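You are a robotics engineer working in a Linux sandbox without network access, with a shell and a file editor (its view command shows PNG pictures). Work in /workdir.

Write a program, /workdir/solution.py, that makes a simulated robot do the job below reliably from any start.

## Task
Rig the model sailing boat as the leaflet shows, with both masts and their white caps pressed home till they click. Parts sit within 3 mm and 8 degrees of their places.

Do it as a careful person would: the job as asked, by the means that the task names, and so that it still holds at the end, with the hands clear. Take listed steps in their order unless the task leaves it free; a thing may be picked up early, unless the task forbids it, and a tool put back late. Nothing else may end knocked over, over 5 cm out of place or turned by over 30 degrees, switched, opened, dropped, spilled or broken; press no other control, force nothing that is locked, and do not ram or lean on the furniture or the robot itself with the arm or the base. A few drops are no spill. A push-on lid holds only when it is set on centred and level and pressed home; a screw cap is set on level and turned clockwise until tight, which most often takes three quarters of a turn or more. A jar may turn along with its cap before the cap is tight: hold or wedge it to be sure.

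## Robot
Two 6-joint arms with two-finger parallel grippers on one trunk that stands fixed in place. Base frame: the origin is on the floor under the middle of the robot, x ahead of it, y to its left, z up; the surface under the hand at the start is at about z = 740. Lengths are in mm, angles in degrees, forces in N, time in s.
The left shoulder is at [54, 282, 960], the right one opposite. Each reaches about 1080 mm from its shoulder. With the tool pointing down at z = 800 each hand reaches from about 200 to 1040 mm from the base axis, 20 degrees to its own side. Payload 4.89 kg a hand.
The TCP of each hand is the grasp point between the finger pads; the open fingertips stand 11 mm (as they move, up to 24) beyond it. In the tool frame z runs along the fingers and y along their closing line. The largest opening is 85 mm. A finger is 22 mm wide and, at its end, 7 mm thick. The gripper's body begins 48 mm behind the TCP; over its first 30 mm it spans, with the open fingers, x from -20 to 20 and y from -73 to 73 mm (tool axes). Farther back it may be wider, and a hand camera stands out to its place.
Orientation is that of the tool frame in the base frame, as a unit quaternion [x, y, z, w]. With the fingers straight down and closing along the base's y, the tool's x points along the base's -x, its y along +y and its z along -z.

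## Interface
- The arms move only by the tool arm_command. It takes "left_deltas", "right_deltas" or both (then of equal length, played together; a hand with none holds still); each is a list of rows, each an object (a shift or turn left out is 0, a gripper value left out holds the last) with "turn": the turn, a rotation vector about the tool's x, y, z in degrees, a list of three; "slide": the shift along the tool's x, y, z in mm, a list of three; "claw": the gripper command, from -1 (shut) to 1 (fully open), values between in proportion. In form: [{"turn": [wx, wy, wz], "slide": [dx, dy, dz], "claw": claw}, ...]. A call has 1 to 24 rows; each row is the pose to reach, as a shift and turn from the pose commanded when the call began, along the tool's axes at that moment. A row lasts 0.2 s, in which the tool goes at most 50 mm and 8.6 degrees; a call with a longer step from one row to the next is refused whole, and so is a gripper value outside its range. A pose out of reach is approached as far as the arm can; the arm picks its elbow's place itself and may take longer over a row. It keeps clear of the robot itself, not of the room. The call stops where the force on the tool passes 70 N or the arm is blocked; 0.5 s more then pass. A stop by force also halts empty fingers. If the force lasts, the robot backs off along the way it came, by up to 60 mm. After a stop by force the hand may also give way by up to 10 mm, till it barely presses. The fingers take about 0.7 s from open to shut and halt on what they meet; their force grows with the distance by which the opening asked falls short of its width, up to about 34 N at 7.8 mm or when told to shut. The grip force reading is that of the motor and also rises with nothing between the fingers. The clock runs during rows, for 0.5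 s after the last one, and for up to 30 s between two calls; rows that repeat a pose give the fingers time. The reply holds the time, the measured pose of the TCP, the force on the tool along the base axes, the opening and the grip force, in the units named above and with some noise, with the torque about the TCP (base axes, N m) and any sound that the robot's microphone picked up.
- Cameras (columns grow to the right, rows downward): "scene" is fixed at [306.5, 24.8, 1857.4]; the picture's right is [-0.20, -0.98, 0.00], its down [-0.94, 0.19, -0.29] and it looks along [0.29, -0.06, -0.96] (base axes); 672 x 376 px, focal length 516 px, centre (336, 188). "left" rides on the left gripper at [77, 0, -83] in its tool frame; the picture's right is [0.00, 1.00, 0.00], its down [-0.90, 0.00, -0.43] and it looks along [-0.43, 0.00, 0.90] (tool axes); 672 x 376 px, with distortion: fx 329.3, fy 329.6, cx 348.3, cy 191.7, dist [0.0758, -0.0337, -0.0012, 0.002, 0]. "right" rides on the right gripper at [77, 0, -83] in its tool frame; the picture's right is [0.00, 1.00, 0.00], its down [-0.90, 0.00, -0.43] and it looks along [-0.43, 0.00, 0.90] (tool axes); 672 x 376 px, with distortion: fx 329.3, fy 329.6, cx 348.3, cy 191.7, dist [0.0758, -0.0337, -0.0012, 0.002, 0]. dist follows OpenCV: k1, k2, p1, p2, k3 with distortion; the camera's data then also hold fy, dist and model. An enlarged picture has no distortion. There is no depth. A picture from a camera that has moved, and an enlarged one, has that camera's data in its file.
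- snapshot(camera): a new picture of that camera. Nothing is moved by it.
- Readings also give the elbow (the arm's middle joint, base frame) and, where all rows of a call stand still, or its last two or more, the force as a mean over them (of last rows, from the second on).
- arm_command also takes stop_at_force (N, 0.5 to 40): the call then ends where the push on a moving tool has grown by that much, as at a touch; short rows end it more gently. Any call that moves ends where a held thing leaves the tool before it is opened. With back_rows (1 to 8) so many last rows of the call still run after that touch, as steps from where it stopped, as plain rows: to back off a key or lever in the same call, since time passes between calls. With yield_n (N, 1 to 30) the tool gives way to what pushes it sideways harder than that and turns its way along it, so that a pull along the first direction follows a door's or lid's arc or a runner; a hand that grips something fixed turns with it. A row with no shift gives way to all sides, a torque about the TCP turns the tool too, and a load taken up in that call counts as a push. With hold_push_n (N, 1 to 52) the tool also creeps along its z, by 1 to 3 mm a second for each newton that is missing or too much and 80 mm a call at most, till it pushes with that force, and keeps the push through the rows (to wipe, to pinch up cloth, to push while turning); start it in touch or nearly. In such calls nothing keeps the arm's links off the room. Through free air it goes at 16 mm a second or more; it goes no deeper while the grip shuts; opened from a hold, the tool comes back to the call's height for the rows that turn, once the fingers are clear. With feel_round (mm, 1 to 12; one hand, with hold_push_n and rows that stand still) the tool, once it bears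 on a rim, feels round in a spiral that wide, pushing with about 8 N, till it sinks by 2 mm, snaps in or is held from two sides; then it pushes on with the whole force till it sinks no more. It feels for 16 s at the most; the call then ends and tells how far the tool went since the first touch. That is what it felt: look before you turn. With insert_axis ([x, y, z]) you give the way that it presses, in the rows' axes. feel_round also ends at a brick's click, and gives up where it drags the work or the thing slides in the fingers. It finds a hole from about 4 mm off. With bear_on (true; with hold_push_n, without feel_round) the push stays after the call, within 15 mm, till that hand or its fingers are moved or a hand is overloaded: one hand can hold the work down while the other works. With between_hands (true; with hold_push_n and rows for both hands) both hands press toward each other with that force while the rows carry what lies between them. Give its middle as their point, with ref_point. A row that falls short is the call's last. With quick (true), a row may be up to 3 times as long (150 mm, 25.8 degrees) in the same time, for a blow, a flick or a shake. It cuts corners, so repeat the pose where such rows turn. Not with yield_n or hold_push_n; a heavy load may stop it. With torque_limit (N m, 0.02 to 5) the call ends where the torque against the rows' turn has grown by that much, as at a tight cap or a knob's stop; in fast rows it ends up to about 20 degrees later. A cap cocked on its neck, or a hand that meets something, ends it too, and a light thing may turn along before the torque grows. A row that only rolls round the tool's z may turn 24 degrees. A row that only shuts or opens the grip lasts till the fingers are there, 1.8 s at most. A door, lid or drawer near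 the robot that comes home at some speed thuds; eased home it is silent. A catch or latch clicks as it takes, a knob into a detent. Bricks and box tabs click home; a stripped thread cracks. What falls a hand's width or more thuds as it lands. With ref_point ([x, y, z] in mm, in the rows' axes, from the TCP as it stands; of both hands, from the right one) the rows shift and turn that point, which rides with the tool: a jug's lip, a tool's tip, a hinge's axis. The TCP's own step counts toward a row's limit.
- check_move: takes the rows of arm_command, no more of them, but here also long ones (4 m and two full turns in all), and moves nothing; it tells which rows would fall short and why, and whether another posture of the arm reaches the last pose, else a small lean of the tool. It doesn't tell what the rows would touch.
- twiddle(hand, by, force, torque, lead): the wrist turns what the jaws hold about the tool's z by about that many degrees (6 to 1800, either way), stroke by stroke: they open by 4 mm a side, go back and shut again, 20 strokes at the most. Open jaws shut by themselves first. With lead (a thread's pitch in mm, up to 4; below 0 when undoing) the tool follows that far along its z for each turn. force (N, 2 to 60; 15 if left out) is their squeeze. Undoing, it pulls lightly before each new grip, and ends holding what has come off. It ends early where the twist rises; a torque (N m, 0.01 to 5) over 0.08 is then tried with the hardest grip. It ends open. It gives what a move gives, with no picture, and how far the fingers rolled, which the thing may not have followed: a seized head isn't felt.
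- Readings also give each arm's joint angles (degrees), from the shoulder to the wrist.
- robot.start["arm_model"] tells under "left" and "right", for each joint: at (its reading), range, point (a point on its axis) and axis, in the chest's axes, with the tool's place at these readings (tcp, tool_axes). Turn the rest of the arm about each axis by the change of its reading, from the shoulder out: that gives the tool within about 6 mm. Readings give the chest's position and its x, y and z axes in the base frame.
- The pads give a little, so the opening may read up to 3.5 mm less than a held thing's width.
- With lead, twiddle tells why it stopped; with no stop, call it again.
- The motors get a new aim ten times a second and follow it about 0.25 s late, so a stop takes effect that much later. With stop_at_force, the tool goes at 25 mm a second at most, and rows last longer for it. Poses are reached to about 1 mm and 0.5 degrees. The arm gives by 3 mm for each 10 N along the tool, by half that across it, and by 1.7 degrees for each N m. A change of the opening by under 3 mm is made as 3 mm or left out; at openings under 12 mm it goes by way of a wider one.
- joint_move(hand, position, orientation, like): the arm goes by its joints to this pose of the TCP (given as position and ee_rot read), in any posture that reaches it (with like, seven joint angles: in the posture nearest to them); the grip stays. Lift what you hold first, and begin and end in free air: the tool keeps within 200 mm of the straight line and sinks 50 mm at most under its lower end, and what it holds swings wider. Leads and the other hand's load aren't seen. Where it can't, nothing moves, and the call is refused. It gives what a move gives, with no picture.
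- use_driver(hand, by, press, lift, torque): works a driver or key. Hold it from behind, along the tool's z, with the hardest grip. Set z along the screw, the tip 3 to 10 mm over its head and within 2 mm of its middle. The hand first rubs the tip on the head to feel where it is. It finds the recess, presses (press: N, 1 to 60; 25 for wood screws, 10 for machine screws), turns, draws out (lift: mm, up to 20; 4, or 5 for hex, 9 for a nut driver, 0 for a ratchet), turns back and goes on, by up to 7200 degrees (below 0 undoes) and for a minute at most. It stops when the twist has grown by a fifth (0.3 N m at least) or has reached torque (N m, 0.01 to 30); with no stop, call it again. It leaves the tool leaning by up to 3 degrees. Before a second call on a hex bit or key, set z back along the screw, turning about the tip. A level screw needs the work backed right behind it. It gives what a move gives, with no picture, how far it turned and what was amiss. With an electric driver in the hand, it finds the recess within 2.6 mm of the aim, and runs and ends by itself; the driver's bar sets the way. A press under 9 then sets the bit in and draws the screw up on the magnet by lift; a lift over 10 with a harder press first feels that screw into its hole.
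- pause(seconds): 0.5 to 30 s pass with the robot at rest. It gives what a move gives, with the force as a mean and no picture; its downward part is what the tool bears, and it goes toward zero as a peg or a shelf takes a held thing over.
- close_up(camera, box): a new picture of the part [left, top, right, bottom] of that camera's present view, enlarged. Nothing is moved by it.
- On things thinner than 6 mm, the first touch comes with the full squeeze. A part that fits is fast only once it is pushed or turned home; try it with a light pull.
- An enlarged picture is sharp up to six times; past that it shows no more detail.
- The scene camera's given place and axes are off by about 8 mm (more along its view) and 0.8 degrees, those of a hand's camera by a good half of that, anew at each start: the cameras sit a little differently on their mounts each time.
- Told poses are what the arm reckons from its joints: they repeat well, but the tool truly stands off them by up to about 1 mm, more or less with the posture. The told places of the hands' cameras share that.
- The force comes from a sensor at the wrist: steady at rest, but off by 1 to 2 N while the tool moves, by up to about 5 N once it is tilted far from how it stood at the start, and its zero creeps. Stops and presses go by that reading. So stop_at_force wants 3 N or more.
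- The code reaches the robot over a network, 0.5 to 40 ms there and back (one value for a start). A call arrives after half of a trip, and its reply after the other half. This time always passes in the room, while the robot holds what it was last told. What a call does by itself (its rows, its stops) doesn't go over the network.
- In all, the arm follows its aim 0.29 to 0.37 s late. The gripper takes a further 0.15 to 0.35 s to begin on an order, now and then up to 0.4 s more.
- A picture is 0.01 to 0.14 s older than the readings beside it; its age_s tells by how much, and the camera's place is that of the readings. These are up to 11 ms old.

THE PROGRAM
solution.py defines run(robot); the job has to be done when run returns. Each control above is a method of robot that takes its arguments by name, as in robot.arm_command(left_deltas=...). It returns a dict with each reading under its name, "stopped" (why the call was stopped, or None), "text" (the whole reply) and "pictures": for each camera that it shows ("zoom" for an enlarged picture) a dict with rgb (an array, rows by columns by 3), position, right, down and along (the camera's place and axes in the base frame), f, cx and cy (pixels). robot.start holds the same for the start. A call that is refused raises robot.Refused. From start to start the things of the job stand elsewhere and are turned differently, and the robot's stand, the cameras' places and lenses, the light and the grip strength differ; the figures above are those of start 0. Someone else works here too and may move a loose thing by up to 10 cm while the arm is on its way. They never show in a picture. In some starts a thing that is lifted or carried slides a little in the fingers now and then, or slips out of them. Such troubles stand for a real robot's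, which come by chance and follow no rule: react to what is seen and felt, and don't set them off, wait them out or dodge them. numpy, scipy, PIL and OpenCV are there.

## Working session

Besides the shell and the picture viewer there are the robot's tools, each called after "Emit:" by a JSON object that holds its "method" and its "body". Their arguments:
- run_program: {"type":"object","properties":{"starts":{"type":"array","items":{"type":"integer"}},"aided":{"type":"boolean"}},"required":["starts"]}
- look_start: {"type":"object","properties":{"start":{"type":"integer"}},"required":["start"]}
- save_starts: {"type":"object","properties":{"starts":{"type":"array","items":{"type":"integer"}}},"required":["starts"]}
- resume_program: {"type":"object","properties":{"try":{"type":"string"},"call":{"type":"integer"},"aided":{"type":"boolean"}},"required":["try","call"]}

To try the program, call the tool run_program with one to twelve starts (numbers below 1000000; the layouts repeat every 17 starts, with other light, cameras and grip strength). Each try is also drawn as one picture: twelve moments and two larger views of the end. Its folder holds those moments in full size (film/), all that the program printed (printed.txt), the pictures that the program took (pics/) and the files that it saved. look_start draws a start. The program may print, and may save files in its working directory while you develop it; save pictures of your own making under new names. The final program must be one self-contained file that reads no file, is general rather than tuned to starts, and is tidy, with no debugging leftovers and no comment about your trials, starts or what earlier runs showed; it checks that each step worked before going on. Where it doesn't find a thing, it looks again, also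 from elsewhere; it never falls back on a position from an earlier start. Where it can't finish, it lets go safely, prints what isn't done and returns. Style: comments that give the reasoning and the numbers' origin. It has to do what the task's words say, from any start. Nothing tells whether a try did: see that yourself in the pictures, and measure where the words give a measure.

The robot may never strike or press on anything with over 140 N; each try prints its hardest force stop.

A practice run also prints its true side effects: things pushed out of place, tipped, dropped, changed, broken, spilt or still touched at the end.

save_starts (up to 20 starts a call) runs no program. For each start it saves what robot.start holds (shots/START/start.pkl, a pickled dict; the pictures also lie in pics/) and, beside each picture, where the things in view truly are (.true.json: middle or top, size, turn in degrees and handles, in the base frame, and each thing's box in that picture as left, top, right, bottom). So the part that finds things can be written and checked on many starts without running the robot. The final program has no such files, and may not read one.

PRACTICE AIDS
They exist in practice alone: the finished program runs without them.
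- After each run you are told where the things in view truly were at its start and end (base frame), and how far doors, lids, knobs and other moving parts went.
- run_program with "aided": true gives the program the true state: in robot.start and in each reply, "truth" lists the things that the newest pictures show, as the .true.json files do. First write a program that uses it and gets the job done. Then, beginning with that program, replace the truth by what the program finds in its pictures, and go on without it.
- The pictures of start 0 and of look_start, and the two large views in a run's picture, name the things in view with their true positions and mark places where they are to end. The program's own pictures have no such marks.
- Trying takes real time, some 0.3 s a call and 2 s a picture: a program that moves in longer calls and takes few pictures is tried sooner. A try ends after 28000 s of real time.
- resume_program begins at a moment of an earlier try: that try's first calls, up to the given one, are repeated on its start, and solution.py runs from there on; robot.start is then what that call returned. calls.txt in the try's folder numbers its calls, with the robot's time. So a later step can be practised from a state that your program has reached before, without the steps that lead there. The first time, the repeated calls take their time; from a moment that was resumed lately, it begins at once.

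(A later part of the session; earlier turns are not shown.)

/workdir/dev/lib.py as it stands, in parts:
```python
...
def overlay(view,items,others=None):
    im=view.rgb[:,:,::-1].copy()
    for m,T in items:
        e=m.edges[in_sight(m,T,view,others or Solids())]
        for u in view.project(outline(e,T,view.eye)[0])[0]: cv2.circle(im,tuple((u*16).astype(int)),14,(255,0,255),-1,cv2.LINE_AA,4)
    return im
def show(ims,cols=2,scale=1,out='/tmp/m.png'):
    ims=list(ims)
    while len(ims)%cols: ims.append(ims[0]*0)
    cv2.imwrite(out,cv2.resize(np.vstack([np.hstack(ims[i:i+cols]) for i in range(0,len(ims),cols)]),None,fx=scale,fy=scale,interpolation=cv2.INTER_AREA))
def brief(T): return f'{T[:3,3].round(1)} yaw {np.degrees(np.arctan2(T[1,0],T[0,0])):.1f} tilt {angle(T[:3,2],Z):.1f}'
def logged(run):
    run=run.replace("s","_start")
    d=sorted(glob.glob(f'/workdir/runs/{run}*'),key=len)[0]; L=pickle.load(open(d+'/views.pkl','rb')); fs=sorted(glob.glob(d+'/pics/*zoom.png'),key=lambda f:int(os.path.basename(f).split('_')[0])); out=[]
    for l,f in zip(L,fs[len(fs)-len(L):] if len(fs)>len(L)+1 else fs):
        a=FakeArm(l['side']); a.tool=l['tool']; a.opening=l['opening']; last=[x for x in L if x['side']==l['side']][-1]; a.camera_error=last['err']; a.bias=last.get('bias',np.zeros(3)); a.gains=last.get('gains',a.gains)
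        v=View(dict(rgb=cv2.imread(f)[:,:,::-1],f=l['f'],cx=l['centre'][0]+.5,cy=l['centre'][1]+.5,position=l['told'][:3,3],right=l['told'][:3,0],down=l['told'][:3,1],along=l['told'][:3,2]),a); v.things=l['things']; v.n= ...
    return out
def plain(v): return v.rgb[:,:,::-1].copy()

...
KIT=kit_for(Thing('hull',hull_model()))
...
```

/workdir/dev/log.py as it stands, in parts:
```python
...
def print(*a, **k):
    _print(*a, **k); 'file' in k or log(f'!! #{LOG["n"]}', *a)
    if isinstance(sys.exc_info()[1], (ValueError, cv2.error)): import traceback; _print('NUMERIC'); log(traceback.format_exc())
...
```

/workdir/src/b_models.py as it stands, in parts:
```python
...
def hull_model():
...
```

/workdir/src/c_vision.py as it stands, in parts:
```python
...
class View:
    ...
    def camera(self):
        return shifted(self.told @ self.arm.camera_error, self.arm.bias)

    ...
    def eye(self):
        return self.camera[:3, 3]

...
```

```bash
cd /workdir/dev; cat > q.py <<'E'
from lib import *
V=logged('034s78')
print(V[45].things.keys() if isinstance(V[45].things,dict) else type(V[45].things))
show([plain(V[i]) for i in (44,45,46,47,48,49,50,51,52)],3,0.8)
E
python3 q.py; cat log.py | head -120
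```

```text
dict_keys(['hull', 'fixtures', 'easel', 'next table', 'name board', 'aft keg', 'forward keg', 'orange thwart', 'green thwart', 'yellow thwart', 'pole 1', 'pole 2', 'pole 3', 'pole 4', 'pole 5', 'pole 6', 'steering oar', 'mainsail', 'foresail', "mainsail's cap", "foresail's cap"])


# ---- development only: logging and checkpoints
import pickle, time, sys, os
np.set_printoptions(precision=2, suppress=True, linewidth=200)
def brief(T): return f'{T[:3,3].round(1)} yaw {np.degrees(np.arctan2(T[1,0],T[0,0])):.1f} tilt {angle(T[:3,2],Z):.1f}'
LOG = dict(views=[], n=0, t=0); LOGF = open('log.txt', 'w')
def log(*a): print(*a, file=LOGF, flush=True)
class Spy:
    def __init__(s, r): s.r = r; s.start = r.start; s.Refused = r.Refused
    def __getattr__(s, k):
        def call(**kw):
            LOG['n'] += 1; r = getattr(s.r, k)(**kw); LOG['t'] = r.get('time_s', LOG['t'])
            opt = {a: b for a, b in kw.items() if not a.endswith('deltas')}
            snd = [l for l in r['text'].split('\n') if any(w in l.lower() for w in ('sound', 'heard', 'feel', 'felt', 'click', 'thud'))]
            if k == 'arm_command' and ('feel_round' in opt or r['stopped'] or snd or max(abs(np.r_[r['left_contact_force'], r['right_contact_force']])) > 6):
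                sd = 'left' if 'left_deltas' in kw else 'right'
                log(f"   #{LOG['n']} {"feel" if "feel_round" in opt else ""} {r[sd+'_position']} F{r[sd+'_contact_force']} o{r[sd+'_opening']}", (r['stopped'] or '').split(': ', 1)[-1].replace('the force on the tool changed', 'F')[:60], *snd)
            return r
        return call
def spy(cls, name, after):
    old = getattr(cls, name)
    def new(self, *a, **k):
        t = time.process_time(); r = old(self, *a, **k); after(self, r, time.process_time() - t, *a, **k); return r
    new.__name__ = name; setattr(cls, name, new)
def _zoom(self, v, dt, arm, box):
    v.n = len(LOG['views'])
    LOG['views'].append(dict(side=arm.side, told=v.told, f=v.f, centre=v.centre, tool=arm.tool, opening=arm.opening, err=arm.camera_error, bias=arm.bias, gains=arm.gains, things={t.name: t.pose for t in self.known()}))
    pickle.dump(LOG['views'], open('views.pkl', 'wb'))
spy(Lookout, 'zoom', _zoom)
spy(Lookout, 'candidates', lambda s, f, dt, th, views, hints=(), anywhere=False: log(f'  cand {th.name} v{views[0].n}-{views[-1].n}', 'any' * anywhere, np.array([x.support for x in f[:3]]), brief(f[0].pose) if f else '', '%.1fs' % dt))
def gripinfo(g): return f'pt {g.point} w{g.width:.0f} c{g.cost:.0f}'
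def _plan(s, p, dt, *a):
    part = s.part; h = p.second or p.first
    log(f' plan {part.name} cost {p.cost:.0f} {dt:.0f}s {p.first.arm.side} {gripinfo(p.first.grip)} tilt {angle((part.pose@p.first.grip.tool)[:3,2],-Z):.0f}', '' if p.stage is None else 'stage ' + brief(p.stage),
        '' if h.landing is None else f'{h.arm.side} {gripinfo(h.grip)} tilt {angle((part.seat()@h.landing@h.grip.tool)[:3,2],-Z):.0f}')
spy(Planner, 'best', _plan)
spy(Handler, "grasp", lambda s, r, dt, part, hold, *a: log(f' picked {part.name} #{LOG["n"]} o{hold.arm.opening}'))
_refine = refine; FITS = []
def refine(*a, **k):
    f = _refine(*a, **k); FITS.append(f); return f
def miss(part, landing=None): return twist_of(inverse(part.nearest_seat() if landing is None else part.seat() @ landing) @ part.pose).round(1)
def inhand(part):
    c = pose(apply(inverse(part.grip.tool), [part.grip.point])[0]); return twist_of(inverse(c) @ part.offset @ part.grip.tool @ c).round(1)
def _held(s, r, dt, part, views):
    LOG['held'] = '/'.join(f'{_refine(part.model, part.pose, [v], s.solids(part), reach=(.4,)).support:.2f}' for v in views)
    for v in views: LOG['views'][v.n].update(things={t.name: t.pose for t in s.known()}, told=v.told)
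    if views[0].arm is not part.carrier or not r: log(f'  held v{views[0].n} {r} {LOG["held"]} hand', inhand(part))
spy(Handler, 'measure_held', _held)
def _line(s, r, dt, part, landing, w):
    T = part.seat() @ landing; m = (apply(part.pose, part.mating) - apply(T, part.mating)).round(1)
    log(f'  line v{len(LOG["views"])-len(w)} #{LOG["n"]} {LOG["held"]} miss', *m, 'hand', inhand(part))
spy(Handler, 'line_up', _line)
def _insp(s, r, dt, part, views):
    for v in views: LOG['views'][v.n].update(things={t.name: t.pose for t in s.known()}, told=v.told)
    pickle.dump(LOG['views'], open('views.pkl', 'wb'))
    log(f'  inspect {part.name} v{views[0].n}{"+" * (len(views) - 1)}', 'REFOUND' * (views[-1].n < len(LOG['views']) - 1), '/'.join(f'{_refine(part.model, part.pose, [v], s.solids(part), reach=(.4,)).support:.2f}' for v in views), miss(part), part.sits(), 'clicked' * part.clicked)
spy(Job, 'inspect', _insp)
def _send(s, r, dt, tools, claw=None, **o):
    e = norm(s.tool[:3, 3] - tools[-1][:3, 3])
    if e > 2 and not r['stopped'] and norm(s.force - s.unloaded) < 6 and not o.get('hold_push_n') and (e > 12 or len(tools) < 22): log(f'   short #{LOG["n"]} {s.side} {e:.1f}', s.tool[:3, 3], s.posture(s.tool)[0].round(), s.posture(s.tool)[2][3:].round().tolist())
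spy(Arm, 'send', _send)
spy(Job, 'find_hull', lambda s, r, dt: log('  hull', brief(s.hull.pose)))
spy(Job, 'advance', lambda s, r, dt, part: save(s, f'{part.name} done={part.done}'))
spy(Job, 'recover', lambda s, r, dt, part: save(s, 'recovered'))
spy(Lookout, 'take_stock', lambda s, r, dt: save(s, f'stock bias {s.arms[0].bias} gains {s.arms[0].gains} {s.arms[1].gains}'))
_print = print
def print(*a, **k):
    _print(*a, **k); 'file' in k or log(f'!! #{LOG["n"]}', *a)
    if isinstance(sys.exc_info()[1], (ValueError, cv2.error)): import traceback; _print('NUMERIC'); log(traceback.format_exc())
def save(j, tag):
    things = [j.hull, j.fixtures, j.easel, j.neighbour] + j.parts; owners = things + j.arms
    pickle.dump(dict(start={k: v for k, v in j.robot.start.items() if k != 'truth'}, err=[a.camera_error for a in j.arms], bias=[a.bias for a in j.arms], gains=[a.gains for a in j.arms], n=LOG['n'],
        things=[(t.offset, None if t.carrier is None else owners.index(t.carrier), (getattr(t, 'done', 0), getattr(t, 'clicked', 0), getattr(t, 'doubtful', 0)), tuple(t.grip) if getattr(t, 'grip', None) else None) for t in things]), open(f'state_{LOG["n"]}.pkl', 'wb'))
    log(f'== {tag} call {LOG["n"]} t={LOG["t"]:.0f}')
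def restore(cls, robot, path):
    d = pickle.load(open(path, 'rb')); now = robot.start; robot.start = d['start']; j = cls(robot); LOG['n'] = d['n']
    things = [j.hull, j.fixtures, j.easel, j.neighbour] + j.parts; owners = things + j.arms
    now = robot.pause(seconds=.5)
    for a, e, b in zip(j.arms, d['err'], d.get('bias', np.zeros((2, 3)))): a.camera_error = e; a.bias = b; a.read(now)
    for a, g in zip(j.arms, d.get('gains', np.ones((2, 3)))): a.gains = g
    for t, (o, c, done, g) in zip(things, d['things']): t.offset, t.carrier, (t.done, t.clicked, t.doubtful), t.grip = o, None if c is None else owners[c], (done + (False,))[:3], g and Grip(*g)
    for t in things: t.gripped = t.offset
    j.hull.doubtful = False
    return j
_ss = Job.still_sits
def still_sits(s, part):
    n = len(LOG['views']); r = _ss(s, part)
    if not r or len(LOG['views']) > n + 1: log(f'  audit {part.name} v{n}-{len(LOG["views"]) - 1} {r}', miss(part))
    return r
Job.still_sits = still_sits
_leg = legibility
def legibility(*a):
    r = _leg(*a); log(f'  ink {r:.3f}'); return r
spy(Arm, 'set_fingers', lambda s, r, dt, o: o == 0 and s.opening < 3 and log(f'   shut empty #{LOG["n"]}'))
```

View /tmp/m.png

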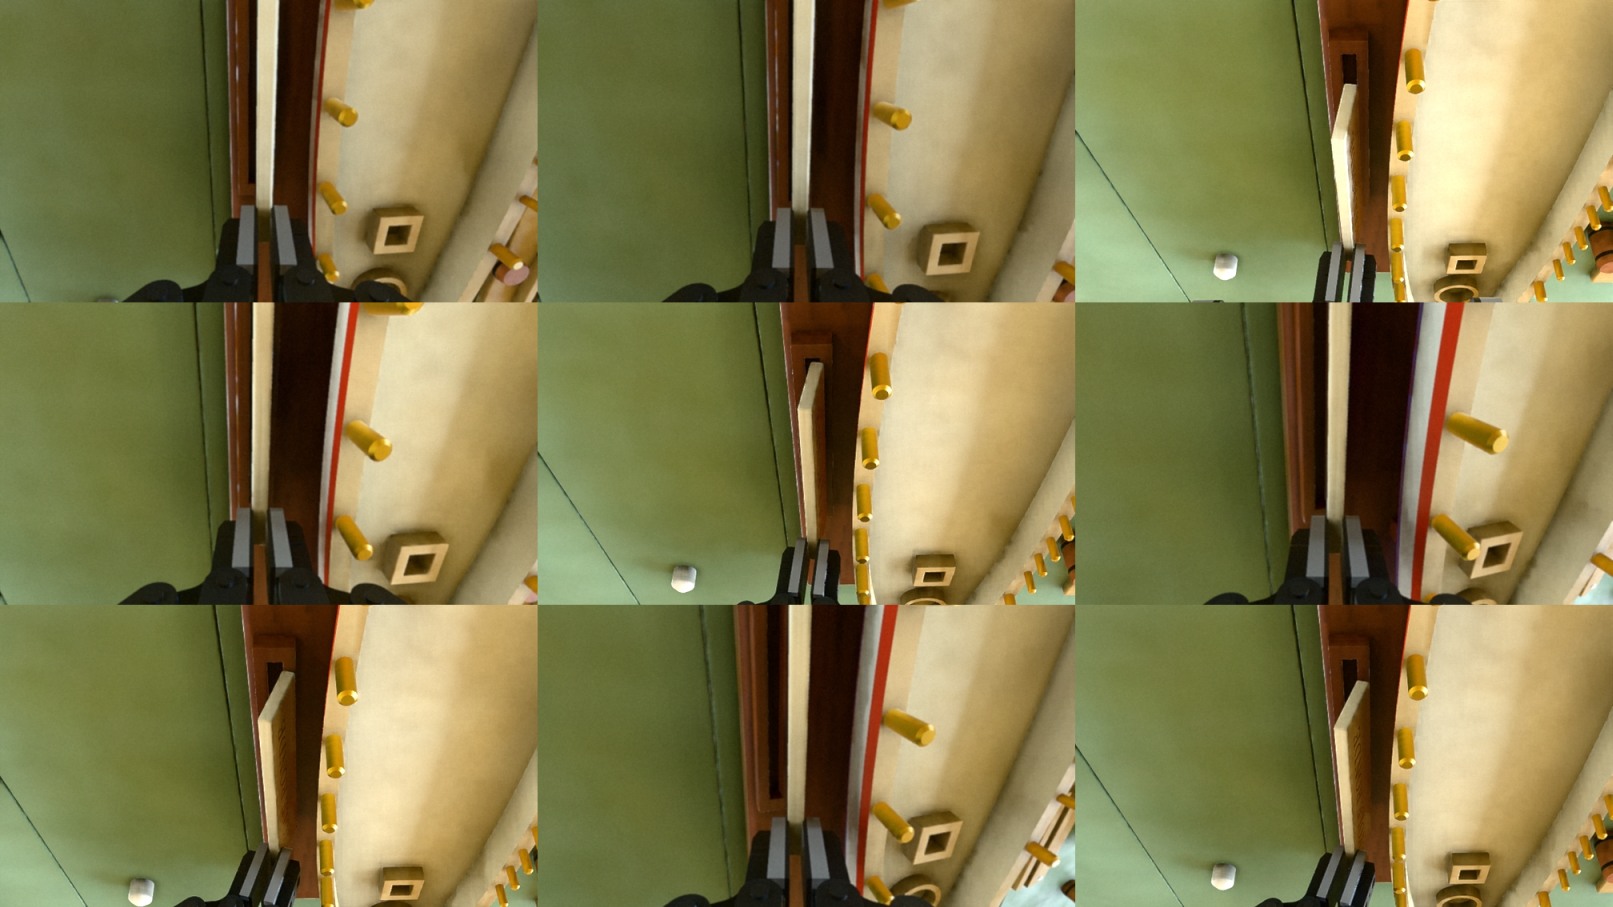

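```bash
cd /workdir/dev; cat > q.py <<'E'
from lib import *
V=logged('034s78')
b=KIT[0].model; h=hull_model()
def ov(i):
    v=V[i]; return overlay(v,[(b,v.things['name board']),(h,v.things['hull'])])
for i in (45,46,47,48,63,64): print(i,V[i].arm.side,V[i].eye.round(),V[i].camera[:3,2],V[i].f, brief(V[i].things['hull']))
show([ov(i) for i in (45,46,47,48,63,64)],2,1.1)
E
python3 q.py; grep -n "def take_post" -A48 ../src/f_looking.py
```

```text
45 left [753.  46. 923.] [-0.1   0.36 -0.93] 388.6 [669.4  64.2 740.8] yaw 89.8 tilt 0.3
46 right [ 728. -145.  968.] [-0.    0.83 -0.56] 645.8 [669.4  64.2 740.8] yaw 89.8 tilt 0.3
47 left [752.  34. 906.] [-0.1   0.46 -0.88] 384.0 [669.4  64.3 740.6] yaw 89.8 tilt 0.4
48 right [ 728. -144.  968.] [-0.    0.83 -0.56] 671.9 [669.4  64.3 740.6] yaw 89.8 tilt 0.4
63 left [805.  48. 937.] [-0.38  0.48 -0.79] 597.4 [668.   65.2 739.7] yaw 89.7 tilt 0.1
64 right [ 726. -145.  967.] [ 0.    0.83 -0.56] 704.3 [668.   65.2 739.7] yaw 89.7 tilt 0.1
50:    def take_post(self, points, but=(), unlike=(), margin=14.0, apart=32.0, avoid=NOWHERE):
51-        """Bring a free arm's camera to where it sees the points well, apart degrees from the directions unlike."""
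52-        target = points.mean(0)
53-        distance = 170 + 1.2 * (norm(points - target).max() + margin)
54-        options = []
55-        for arm in [arm for arm in self.arms if not self.load(arm)]:
56-            for further in (0, 70, 150):
57-                tools, ways = self.viewpoints(arm, target, distance + further)
58-                cost = (further / 6 + angle(ways, Z) / 3 + angle(tools[:, :3, 2], -Z) / 4 + norm(tools[:, :3, 3] - arm.tool[:3, 3]) / 40
59-                        + abs(arm.posture(tools)[1] - arm.posture(arm.tool)[1]) / 12 + RANDOM.uniform(0, 4, len(tools)))
60-                for way in unlike:
61-                    cost += 2 * np.maximum(apart - angle(ways, way), 0)
62-                options += [(c, arm, tool) for c, tool in zip(cost, tools)]
63-        busy = [arm for arm in self.arms if self.load(arm)]
64-        solids = sum((arm.body for arm in busy), self.solids(*but))
65-        skin, best = np.vstack([self.skin(), avoid] + [arm.skin(arm.tool, arm.opening) for arm in busy]), (np.inf,)
66-        for cost, arm, tool in sorted(options, key=lambda option: option[0])[:600]:
67-            if cost > best[0]:
68-                break
69-            cost += 110 * solids.hide(points, (tool @ CAMERA)[:3, 3]).mean()
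70-            if cost < best[0] and self.clearance(arm, tool[None], 85, skin) > 28:
71-                best = cost, arm, tool
72-        if len(best) == 1:
73-            raise Trouble("no viewpoint")
74-        self.give_way(best[1])
75-        self.travel(*best[1:], 60)
76-        return best[1]
77-
78-    def look(self, points, but=(), unlike=(), margin=14.0):
79-        return self.shoot(self.take_post(points, but, unlike, margin), points, margin)
80-
81-    def survey(self):
82-        """Picture the whole table from 470 mm above it, in overlapping strips and from alternate sides."""
83-        views = []
84-        for arm in self.arms:
85-            if self.load(arm):
86-                continue
87-            self.give_way(arm)
88-            for x, y in ((600, 550), (780, 420), (600, 290), (760, 160), (600, 30)):
89-                eye, aim = np.array([x, arm.sign * y, TABLE + 470]), np.array([x / 2 + 360, arm.sign * y, TABLE])
90-                self.travel(arm, sighting(aim, unit(eye - aim), -arm.sign * 90.0, norm(eye - aim), 15), 85)
91-                views += [self.zoom(arm, box) for box in ((0, 30, 356, 229), (316, 30, 672, 229))]
92-        return views
93-
94-    def candidates(self, thing, views, hints=(), anywhere=False):
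95-        """Possible poses of a thing, best first: near the hinted poses, or anywhere in the views."""
96-        model, riders = thing.model, [part for part in self.parts if part.carrier is thing]
97-        solids = self.solids(thing, *riders).grown(2)      # so that their edges aren't taken for its own
98-        masks = masks_for(views, self.skin(*[t for t in self.known() if t is not self.fixtures]),
```

View /tmp/m.png

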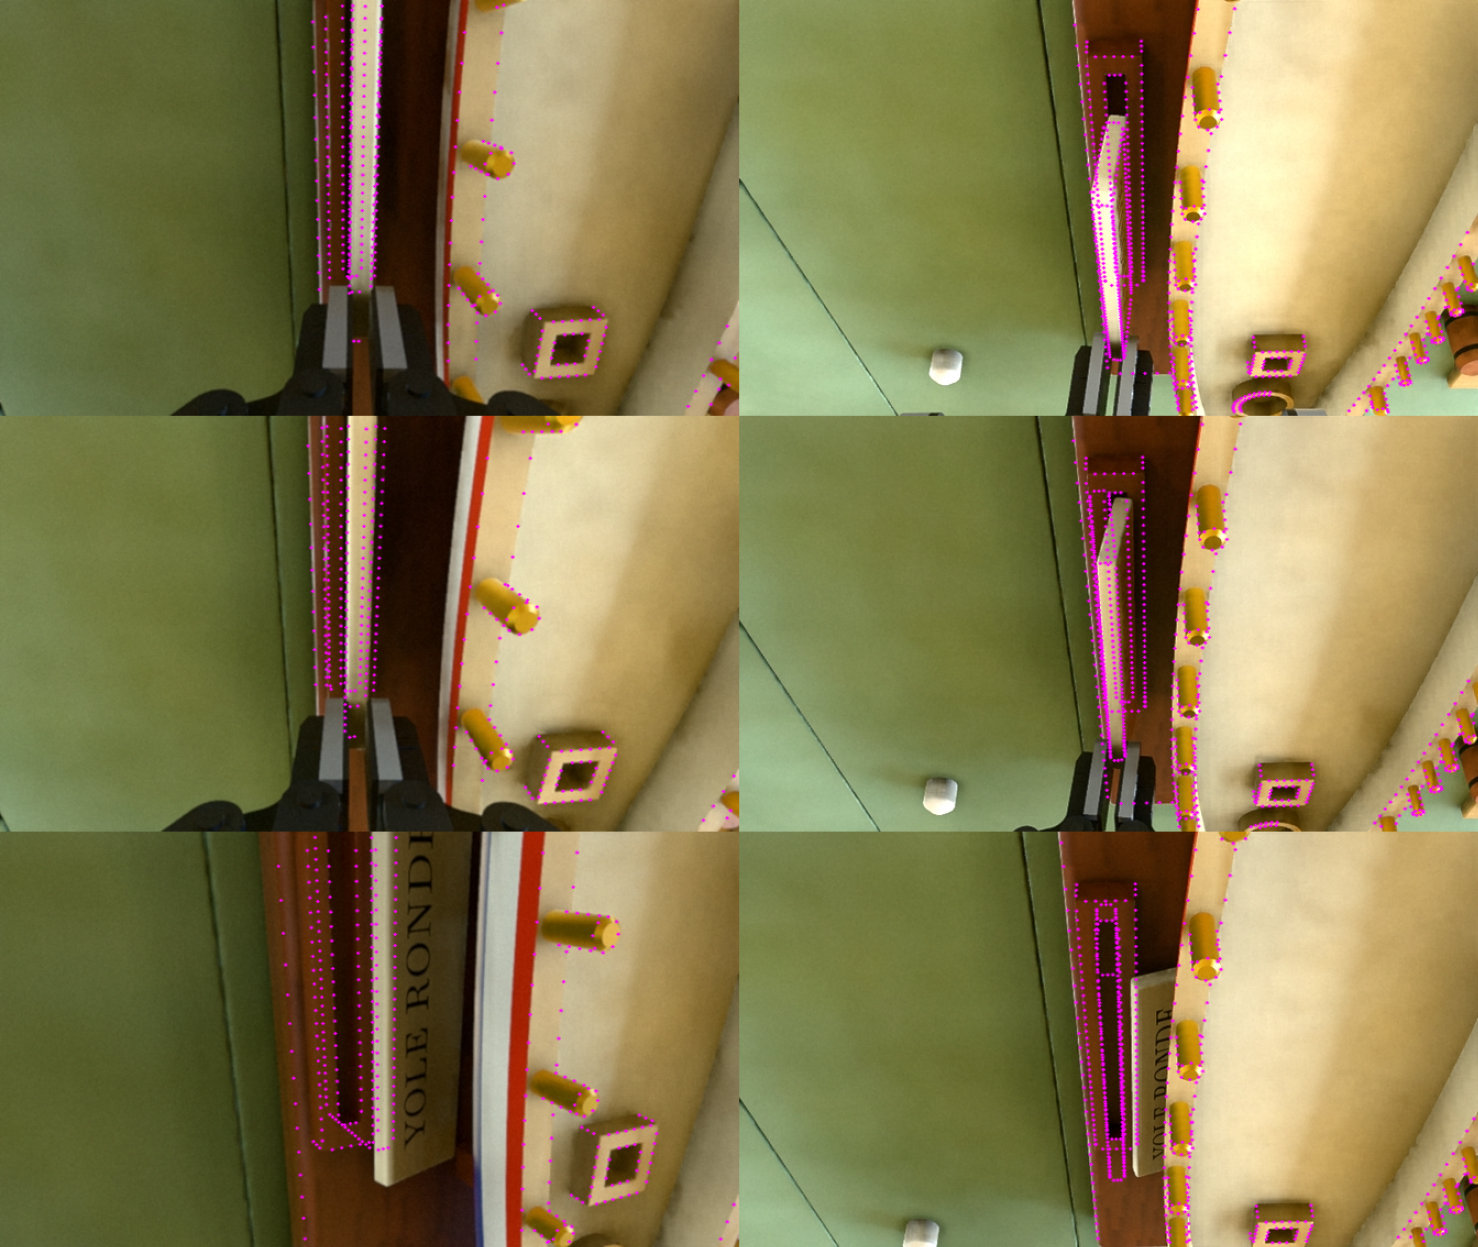

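```bash
cd /workdir; sed -n 1,175p src/e_scene.py; grep -n "class Model" -A75 src/b_models.py | grep -n -i "probe" ; grep -n "def board_model" -A22 src/b_models.py
```

```text
# ---------------------------------------------------------------------------- the things on the table

class Thing:
    """A model and its pose, which is kept relative to whatever carries it."""

    def __init__(self, name, model):
        self.name, self.model = name, model
        self.offset = self.carrier = None
        self.doubtful = True            # it has to be looked for before it is touched

    @property
    def pose(self):
        return self.offset if self.carrier is None else self.carrier.pose @ self.offset

    @property
    def middle(self):
        return apply(self.pose, self.model.middle[None])[0]

    def put(self, T, carrier=None):
        self.carrier, self.offset = carrier, T if carrier is None else inverse(carrier.pose) @ T


Grip = collections.namedtuple("Grip", "tool point width cost")


def grips_at(points, closings, width, bites, cost=0.0, asides=(0,)):
    """Every way, 15 degrees apart, to pinch at the points.

    bite is how far the fingertips go past the point, aside how far it lies off the pads' middle line.
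    """
    for point, closing, bite, aside, around in itertools.product(points, closings, bites, asides, range(0, 360, 15)):
        z = turn(around * closing) @ axes_along(closing)[:, 0]
        R = np.column_stack([np.cross(closing, z), closing, z])
        yield Grip(pose(point + R @ (aside, 0, bite - fingertip(width)), R), np.array(point, float), width,
                   cost + 0.3 * (max(bites) - bite))


class Part(Thing):
    """A part of the kit.

    It belongs at goal in the frame of its base and is let go at one of its landings from there.  It first meets
    its seat entry above that, at its points mating.  twins are its symmetries and rests its places
    in the fixtures.  A part with a crown can be pushed home by that point; one that clicks has to be.
    """

    def __init__(self, name, model, base, goal, entry, mating, grips, twins=(np.eye(3),), rests=(),
                 landings=(np.eye(4),), crown=None, clicks=False, lies_flat=False, slotted=False):
        super().__init__(name, model)
        self.base, self.goal, self.entry, self.mating = base, goal, entry, np.array(mating, float)
        self.grips, self.twins, self.rests = list(grips), pose(R=twins), rests
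        self.floors = {0, PLATE_TOP} | {round(apply(rest, model.skin)[:, 2].min()) for rest in rests}
        self.landings = np.vstack([landing @ (self.twins if len(twins) <= 4 else self.twins[::5]) for landing in landings])
        self.crown, self.clicks, self.lies_flat, self.slotted = crown, clicks, lies_flat, slotted
        self.grip = self.gripped = None         # the grip it is held by, and its pose in the hand just after
        self.setbacks = 0                       # troubles since it was gripped
        self.misses = 0                         # attempts in a row to grip it
        self.moves = 0                          # how often it was put down on the table
        self.clicked = self.done = False
        self.tries = 0
        self.failures = collections.Counter()   # by the point gripped

    @property
    def held(self):
        return isinstance(self.carrier, Arm)

    @property
    def ready(self):
        """Is all in place that is to carry it?"""
        return all(base.done for base in self.bases()[1:])

    def seat(self):
        return (self.base.pose if self.ready else self.base.seat()) @ self.goal

    def bases(self):
        """What the part is to rest on, from the hull up."""
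        return (self.base.bases() if isinstance(self.base, Part) else []) + [self.base]

    def near_seat(self, T):
        return self.ready and norm(T[:3, 3] - self.seat()[:3, 3]) < 9

    def twin(self, T):
        """Of the poses in which it would look as it does at T, the one that is turned least from its own."""
        poses = T @ self.twins
        return poses[turned(poses, self.pose).argmin()]

    def nearest_seat(self):
        return self.twin(self.seat())

    def note(self, T):
        """Take it to be at T; if that is its seat, it rides there, in the one of its symmetries that the goal names."""
        self.put(T)
        self.doubtful = False
        if self.ready and self.sits():
            off = twist_of(inverse(self.seat()) @ T @ inverse(self.nearest_seat()) @ self.seat())
            self.put(self.seat() @ nudge(off * ((1, 1, 0, 0, 0, 1) if self.lies_flat else 1)), self.base)

    def sits(self, lenience=1):
        """Is it in its place?  The task allows 3 mm and 8 degrees; the rest is left for errors of measuring."""
        seat = self.nearest_seat()
        return (not self.held and norm(self.pose[:3, 3] - seat[:3, 3]) < 2.4 * lenience
                and norm(apply(self.pose, self.mating) - apply(seat, self.mating)).max() < 3.5 * lenience
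                and turned(seat, self.pose) < 6.5 * lenience)

    def started(self):
        """Is it far enough into its seat to be pushed home?"""
        seat = self.nearest_seat()
        off = (apply(self.pose, self.mating) - apply(seat, self.mating)).mean(0)
        return self.crown is not None and norm(off[:2]) < 4.5 and off[2] < 9.5 and angle(self.pose[:3, 2], Z) < 15

    def perched(self):
        """Is one end of it down in its slot, and the other up on the rim?"""
        _, asides, heights = (apply(inverse(self.seat()) @ self.pose, self.mating) - self.mating).T
        return (self.slotted and abs(asides).max() < 4 and heights.min() < 6.5 and 3 < np.ptp(heights) < 22
                and angle(self.pose[:3, 2], Z) < 15)

    def downhill(self):
        """The level direction from its higher end to its lower one."""
        low, high = sorted(apply(self.pose, self.mating), key=lambda end: end[2])
        return unit((low - high) * (1, 1, 0))


def kit_for(hull):
    """The parts in the leaflet's order."""
    half_turns, spins = turn([0 * Z, 180 * Z]), round_about(Z, 6)
    radial, corners = round_about(Z, 15)[:, :, 0], (-7, 7)

    # The slot is so close under the hull's side that the hand must lean outward by 6 degrees and hold
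    # the board by its end, where the finger passes between two pins.  The board drops the last 2 mm.
    # Leaning by 10 it goes in less deep, but the hand may then slant toward the bow, which adds reach.
    grips = [*grips_at(patch((-49, 49), [0], [14]), (Y, -Y), 6, (2.5,)),
             *grips_at(patch((0, -42, 42), [0], [0]), (Z, -Z), 32, (2,), 3)]
    landings = [pose((0, 0.4, drop - 16), turn(lean * X)) @ pose(16 * Z) for lean, drop in ((6, 2), (10, 4.5))]
    parts = [Part("name board", board_model(), hull, spot(0, SLOT_Y, SLOT_FLOOR + 16), 7, patch((-55, 55), [0], [-16]), grips,
                  half_turns, [spot(*BOARD_REST, PLATE_TOP + 16, -90)], landings, 16 * Z, slotted=True)]

    # What is round and lies on its side is stood up by a slanting hand, with the pads' corners.
    # If it has rolled against something, it is first fetched out by its ends.
    keg = keg_model()
    grips = [*grips_at([7 * Z, -7 * Z], radial, 22, (4, 8)), *grips_at([0 * Z], radial, 22, (5,), 4, corners + (0,)),
             *grips_at([0 * Z], (Z, -Z), 36, (0, 4), 8, corners + (0,))]
    for x, name in zip(RING_X, ("aft keg", "forward keg")):
        parts.append(Part(name, keg, hull, spot(x, 0, SOLE + 18), 71 - SOLE, [0 * Z], grips, np.vstack([spins, spins @ turn(180 * X)])))

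    thwarts = {}
    for colour, rest in zip(STATION, (64, 120, 176)):
        spread = PIN_SPREAD[colour]
        grips = [grip for y in (0, 10, -10, 20, -20, 29, -29) for grip in grips_at([y * Y], (X, -X), 26, (2.5, 5), abs(y) / 8)]
        grips += grips_at([0 * Z], (Y, -Y), 2 * spread + 16, (2.5, 5), 3) if spread < 31 else []
        grips += grips_at([spread * Y, -spread * Y], (Z, -Z), 6.8, (6,), 8)
        thwarts[colour] = Part(colour + " thwart", thwart_model(colour), hull, spot(STATION[colour], 0, GUNWALE + 3.5), 12,
                               [spread * Y, -spread * Y], grips, np.vstack([half_turns, half_turns @ turn(180 * X)]),
                               [spot(0, rest, RAIL_TOP + 3.4, -90)], lies_flat=True)
    parts += thwarts.values()

    pole = pole_model()
    grips = [grip for y in (25, 40, 55, 70, 110) for closing in round_about(Y, 15)[:, :, 0]
             for grip in grips_at([y * Y], [closing], 10.7, (4,), abs(y - 50) / 8 + 40 * abs(closing[0] * closing[2]))]
    grips += [*grips_at([0 * Z], radial, 18, (3,), 25), *grips_at([0 * Z], (Z, -Z), 11, (4,), 25)]
    for i, x in enumerate(POLE_X):
        parts.append(Part(f"pole {i + 1}", pole, hull, spot(x, -half_beam(x), GUNWALE + 5.5), 16, [0 * Y, 2 * half_beam(x) * Y],
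                          grips, turn([0 * Y, 180 * Y]), [spot(-118, 265 + 32 * k, RAIL_TOP + 5.5, -90) for k in range(6)]))

    # The oar goes in upright; its blade's weight then tips it within the play of its peg.
    foot, sag = [-PEG * Z], pose(R=turn(-3 * Y))
    grips = [*grips_at([24 * Z], (Y, -Y), 15.7, (6, 10)), *grips_at([9 * Z], (Y, -Y), 15.7, (5,), 4),
             *grips_at([(-50, 0, 10.7)], round_about(turn(-13 * Y) @ X, 30) @ Y, 8, (3,), 12),
             *grips_at([-16 * Z], (X, -X), PEG_WIDTH, (3,), 8)]
    parts.append(Part("steering oar", oar_model(), thwarts["orange"], spot(0, 0, 3.5) @ sag, PEG, foot, grips,
                      rests=[spot(*OAR_SOCKET, SOCKET_TOP, -90)], landings=[inverse(sag)]))

    # Only the masthead and the collar are free of the sail.
    masts = []
    for name, colour, thwart, socket in zip(("mainsail", "foresail"), MAST_TOP, ("green", "yellow"), MAST_SOCKETS):
2:70-    """A rigid thing as solids, edge samples for fitting, and colour probes for searching."""
9:77-        self.probes = {}                # colour name -> points that show it, the main colour first
328:def board_model():
329-    """The name is printed on both faces, in their upper half."""
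330-    m = Model(2.5, (Z, Y, -Y))
331-    m.box((0, 0, 0), (110, 6, 32))
332-    m.lettering = np.array([patch(steps(-43, 43, 1), [3], [z]) for z in range(2, 8)])
333-    m.paint("pale", patch(steps(-50, 50, 12), [0], (-2, 15)))
334-    return m
335-
336-
337-def thwart_model(colour):
338-    m = Model(2.5)
339-    spread = PIN_SPREAD[colour]
340-    m.box((0, 0, 0), (25.9, 2 * spread + 15.9, 6.8))
341-    for z in (3.4, -3.4):
342-        m.rim((0, 0, z), 11.2, 11.2)
343-        for y in (spread, -spread):
344-            m.circle((0, y, z), 3.68)
345-    m.paint(colour, patch((-10, 10), steps(-spread - 5, spread + 5, 10), [0]))
346-    return m
347-
348-
349-def pole_model():
350-    """Origin in the eye, y along the shaft."""
```

```bash
cd /workdir; sed -n 94,307p src/f_looking.py
```

```text
    def candidates(self, thing, views, hints=(), anywhere=False):
        """Possible poses of a thing, best first: near the hinted poses, or anywhere in the views."""
        model, riders = thing.model, [part for part in self.parts if part.carrier is thing]
        solids = self.solids(thing, *riders).grown(2)      # so that their edges aren't taken for its own
        masks = masks_for(views, self.skin(*[t for t in self.known() if t is not self.fixtures]),
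                          self.skin(self.fixtures, thing, *riders))
        poses = []
        for hint in hints:
            poses += list(search(model, jittered(model, hint, 8, 8), masks, 3.5, 16))
        if anywhere:
            seeds = guesses(model, masks, 20000, lambda places: self.on_table(places, 12))  # the leaflet shows every colour
            middles, lowest = apply(seeds, model.middle[None])[:, 0], apply(seeds, model.marks)[..., 2].min(1)
            gaps = cKDTree(self.skin(thing, *riders)).query(middles, distance_upper_bound=model.radius + 5)[0]
            # Leave out guesses that are off the table, inside something or up in the air.
            seeds = seeds[self.on_table(middles) & (gaps > 0.7 * np.ptp(model.skin, axis=0).min() / 2)
                          & ((lowest < TABLE + 3) | np.isfinite(gaps))]
            poses += list(search(model, seeds, masks, 3 + model.radius / 20, 60)) if len(seeds) else []
        sheet = self.easel.model.solids[:1].at(self.easel.pose @ pose(3 * X))      # as far back as it may be
        around = self.solids(thing, self.easel, self.neighbour, *riders) + sheet
        fits = [refine(model, T, views, solids) for T in poses + list(hints)]
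        fits += [polish(model, hint, views, solids, (1.5, 1.5, 1, 1.5, 1.5, 2), tries=4) for hint in hints]
        fits = [next((option for option in self.settled(thing, fit, views, solids) if self.plausible(thing, option.pose, around)), None)
                for fit in fits]
        # A white or brown thing in the shade may lose its colour; a big one is never all in the shade.
        fits = [fit for fit in fits if fit and (model.radius < SMALL or thing.near_seat(fit.pose) or tint(model, fit.pose, views, solids) > 0.15)]
        if not fits:
            return []
        poses = np.array([fit.pose for fit in fits])
        merits = np.array([fit.support for fit in fits]) + 0.3 * rate(model, poses, masks, 1.2)
        merits -= [0 if thing.held else 0.02 * max(self.leeway(thing, T, around) - 1.5, 0) for T in poses]
        for hint in hints:                                      # things mostly stay where and as they were
            near = norm(apply(poses, model.middle[None]) - apply(hint, model.middle[None]))[:, 0] < 4
            merits += near * (0.1 + 0.05 * (angle(poses[:, :3, 2], hint[:3, 2]) < 5))
        return [fits[i] for i in distinct(model, poses, merits, 6, 6)]

    def settled(self, part, fit, views, solids):
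        """Most things rest level, on the table or a fixture: such poses near a fit that the pictures allow, then the fit."""
        model = part.model
        ups = np.vstack([model.ups, -model.ups]) @ fit.pose[:3, :3].T
        up, middle = ups[ups[:, 2].argmax()], apply(fit.pose, [model.middle])[0]
        if angle(up, Z) < 16 and fit.support > SURE - 0.2:
            top = middle + up * ((apply(fit.pose, model.marks) - middle) @ up).max()    # which the pictures show best
            level = pose(top, turn(swing(up, Z))) @ shifted(fit.pose, -top)
            way = middle - views[0].eye if len(views) == 1 else -Z          # one picture tells depth poorly
            rises = [TABLE + floor - apply(level, model.marks)[:, 2].min() for floor in part.floors]
            options = [refine(model, shifted(level, way * rise / min(way[2], -0.5 * norm(way))), views, solids, (3, 3, 0.15, 0.1, 0.1, 4))
                       for rise in rises if abs(rise) < 11.5 and not part.near_seat(level)]
            options.sort(key=lambda option: -option.support)
            options.append(refine(model, level, views, solids, (2, 2, 2, 0.1, 0.1, 4)))
            yield from (option for option in options if option.support > fit.support - 0.05)
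        yield fit

    def leeway(self, thing, T, solids):
        """A part's least gap to the solids and the table; below zero where it would be inside them."""
        if thing.near_seat(T):
            return 0.0      # the models have no holes for pins and pegs
        skin = apply(T, np.vstack([thing.model.skin[::3], thing.model.solids.frames[:, :3, 3]]))
        return min(solids.gap(skin, 10), skin[:, 2].min() - TABLE)

    def plausible(self, thing, T, solids):
        """A part can't be inside another or in the table, and doesn't hang in the air."""
        if thing.held:
            hand = gripper_model(round(thing.grip.width)).solids.at(thing.carrier.tool)
            return -2 < hand.gap(apply(T, thing.model.skin), 5) < 2.5
        return -3 < self.leeway(thing, T, solids) < 6 and self.on_table(apply(T, [thing.model.middle]))[0]

    def agree(self, views, things, place):
        """Correct the poses of the hull and of what sits on it by the first view, and the other views by them.

        The arms' errors differ by a millimetre or two from view to view; this takes them out round the
        given place.  Tells for each thing whether it is where it was thought to be, or out of sight.
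        """
        there = []
        for thing in things:
            play = HULL_PLAY if thing is self.hull else (2, 2, 0.3, 0.7, 0.7, 3) if thing.clicks else (0.6, 0.6, 0.05, 0.03, 0.03, 0.7)
            for view in views:
                trust = np.array(play if view is views[0] else (1.5, 1.5, 1.5, 0.1, 0.1, 0.1))
                fit = refine(thing.model, thing.pose, [view], self.solids(thing), trust, pose(place))
                if fit.support < SURE + 0.08 and fit.seen >= 60:
                    wider = polish(thing.model, thing.pose, [view], self.solids(thing), trust * (2, 2, 1, 1, 1, 1), pose(place), tries=25)
                    fit = wider if wider.support > fit.support + 0.04 else fit
                if view is views[0]:
                    there.append(fit.support > SURE - 0.1 or fit.seen < 60)
                    if fit.support > SURE - 0.1:
                        thing.put(fit.pose, thing.carrier)
                elif fit.support > SURE - 0.1:
                    view.told = thing.pose @ inverse(fit.pose) @ view.told
        return there

    def confirm(self, thing, T):
        """Look closely from two sides at where a part should be; note its pose if it is there or near by."""
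        for _ in range(3):
            views, marks = [], apply(T, thing.model.marks)
            for _ in range(2):
                views.append(self.look(marks, [thing], [unit(view.eye - marks.mean(0)) for view in views]))
            if thing.ready and norm(marks.mean(0) - thing.seat()[:3, 3]) < 120:
                self.agree(views, thing.bases(), thing.seat()[:3, 3])
            hints = [T] + [rest for rest in self.rests(thing) if norm(rest[:3, 3] - T[:3, 3]) < 50][:1]
            fits = self.candidates(thing, views, hints)
            if not fits or fits[0].support < SURE + 0.15 or thing.model.radius < SMALL:
                fits = self.candidates(thing, views, hints, anywhere=True)
            # A fit counts only where the pictures were aimed at it, and so show all of it.
            aimed = [fit for fit in fits[:2] if norm(apply(fit.pose, thing.model.marks).mean(0) - marks.mean(0)) < 12]
            if aimed and aimed[0].support > SURE and (aimed[0] is fits[0] or thing.model.radius < SMALL):
                thing.note(aimed[0].pose if thing.model.lettering is None else self.right_way_up(thing, aimed[0].pose, views))
                return True
            if not fits or fits[0].support < SURE - 0.1 or aimed and aimed[0] is fits[0]:
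                break
            T = fits[0].pose
        return False

    def right_way_up(self, part, T, views):
        """Of a pose and its upside-down twin, the one that the lettering bears out, or else the upright one."""
        poses, marks = T @ pose(R=turn([0 * Y, 180 * Y])), apply(T, part.model.marks)
        for _ in range(3):
            inks = np.array([legibility(part.model, T, views, self.solids(part)) for T in poses])
            if inks.max() > 3 * inks.min():
                return poses[inks.argmax()]
            views = views + [self.look(marks, [part], [unit(view.eye - marks.mean(0)) for view in views])]
        return poses[poses[:, 2, 2].argmax()]

    def rests(self, part):
        """The places in the fixtures that are for such a part and that no other has taken."""
        rests = [self.fixtures.pose @ rest for rest in part.rests]
        return [T for T in rests if self.plausible(part, T, self.solids(part))]

    def find(self, part, views=None):
        """Look for a part where it was, then round that place, then all over the table."""
        last, part.doubtful = part.pose, True
        fooled = part.misses > 1        # grips that keep failing may be aimed at a look-alike, so others come first
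        part.misses *= not fooled
        if last is not None and not fooled and self.confirm(part, last):
            return
        for attempt in range(3):
            if attempt or views is None:
                views = self.survey() if attempt or last is None or fooled else self.look_round(last[:3, 3])
            poses = [fit.pose for fit in self.candidates(part, views, self.rests(part), anywhere=True)[:4]]
            if fooled:
                poses = [T for T in poses if norm(T[:3, 3] - last[:3, 3]) > 20][:2] + [last]
            if any(self.confirm(part, T) for T in poses):
                return
        raise Trouble(f"the {part.name} was not found")

    def look_round(self, place):
        """Three wide views of the table within 150 mm of a place."""
        points, views = np.append(place[:2], TABLE + 20) + patch((-90, 90), (-90, 90), [0]), []
        for _ in range(3):
            views.append(self.look(points, self.parts, [unit(view.eye - points.mean(0)) for view in views], margin=60))
        return views

    def find_standing(self, thing, views, within_x, within_y):
        """The hull or the fixtures, which stand level on the table, turned any way."""
        x, y, yaw = patch(steps(*within_x, 25), steps(*within_y, 25), range(0, 360, 10)).T
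        seeds = pose(np.column_stack([x, y, TABLE + 0 * x]), turn(yaw[:, None] * Z))
        masks = masks_for(views, loose=self.skin(thing, self.fixtures, *self.parts))
        fits = [refine(thing.model, T, views, trust=(8, 8, 2, 0.3, 0.3, 3))
                for T in search(thing.model, seeds, masks, 14, 60, (1, 1, 0, 0, 0, 1))]
        merits = rate(thing.model, np.array([fit.pose for fit in fits]), masks, 2.5) + [fit.support for fit in fits]
        return fits[merits.argmax()]

    def calibrate_camera(self, arm):
        """Five views of the hull, turned as far from each other as the arm allows; returns where they put it."""
        target = apply(self.hull.pose, [GUNWALE * Z])[0]
        tools = self.viewpoints(arm, target, 330)[0]
        tools = tools[(tools[:, 2, 3] > TABLE + 270) & (tools[:, 2, 2] < -0.75)]    # above the masts and the easel
        chosen = [tools[tools[:, 2, 2].argmin()]]
        while len(chosen) < 5:
            apart = np.min([turned(tools, T) for T in chosen], 0)
            chosen.append(tools[apart.argmax()])
        self.give_way(arm)
        views = []
        for tool in sorted(chosen, key=lambda T: arm.posture(T)[1]):
            self.travel(arm, tool, 85)
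            views.append(self.zoom(arm, (150, 30, 550, 254)))
        self.hull.put(calibrate(arm, self.hull.model, self.hull.pose, views))
        return self.hull.pose[:3, 3]

    def take_stock(self):
        """Find everything, and calibrate both cameras on the way."""
        for arm in self.arms:
            arm.move(shifted(arm.tool, (TABLE + 390 - arm.tool[2, 3]) * Z), arm.home, opening=85)
        views = self.survey()
        for arm in self.arms:
            arm.gains = white_balance([view for view in views if view.arm is arm])
        self.hull.put(self.find_standing(self.hull, views, (400, 1000), (-350, 350)).pose)
        places = {arm: self.calibrate_camera(arm) for arm in self.arms[::-1]}
        for arm, place in places.items():
            arm.bias = arm.bias + (places[self.other(arm)] - place) / 2
        self.hull.put(pose(sum(places.values()) / 2, self.hull.pose[:3, :3]))
        self.hull.doubtful = False
        fit = self.find_standing(self.fixtures, views, (400, 1000), (-200, 200))
        if fit.support < SURE - 0.23:       # the parts hide some of their edges; false fits stay under 0.3
            raise Trouble("the tray and the holders were not found")
        self.fixtures.put(fit.pose)
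        self.spot_parts(views)
        for part in sorted(self.parts, key=lambda part: -part.model.radius):
            if part.doubtful:
                with contextlib.suppress(Trouble):      # it is looked for again when its turn comes
                    self.find(part, views)

    def spot_parts(self, views):
        """Note what the survey shows of the easel and the parts."""
        self.neighbour.put(self.fixtures.pose)
        seeds = self.fixtures.pose @ pose(patch([0], steps(-80, 80, 3), [0]))
        self.easel.put(seeds[rate(self.easel.model, seeds, masks_for(views), 3).argmax()])
        # Big things first: what they explain can no longer pass for a keg or a cap.
        for part in sorted(self.parts, key=lambda part: -part.model.radius):
            rests = self.rests(part)[:1]
            fits = self.candidates(part, views, rests)
            if not fits or fits[0].support < SURE + 0.1:
                fits = self.candidates(part, views, rests, anywhere=True)
            if fits and fits[0].support > SURE - 0.1:
                part.put(fits[0].pose)
                part.doubtful = fits[0].support < SURE + 0.1 or part.model.radius < SMALL or part.model.lettering is not None
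```

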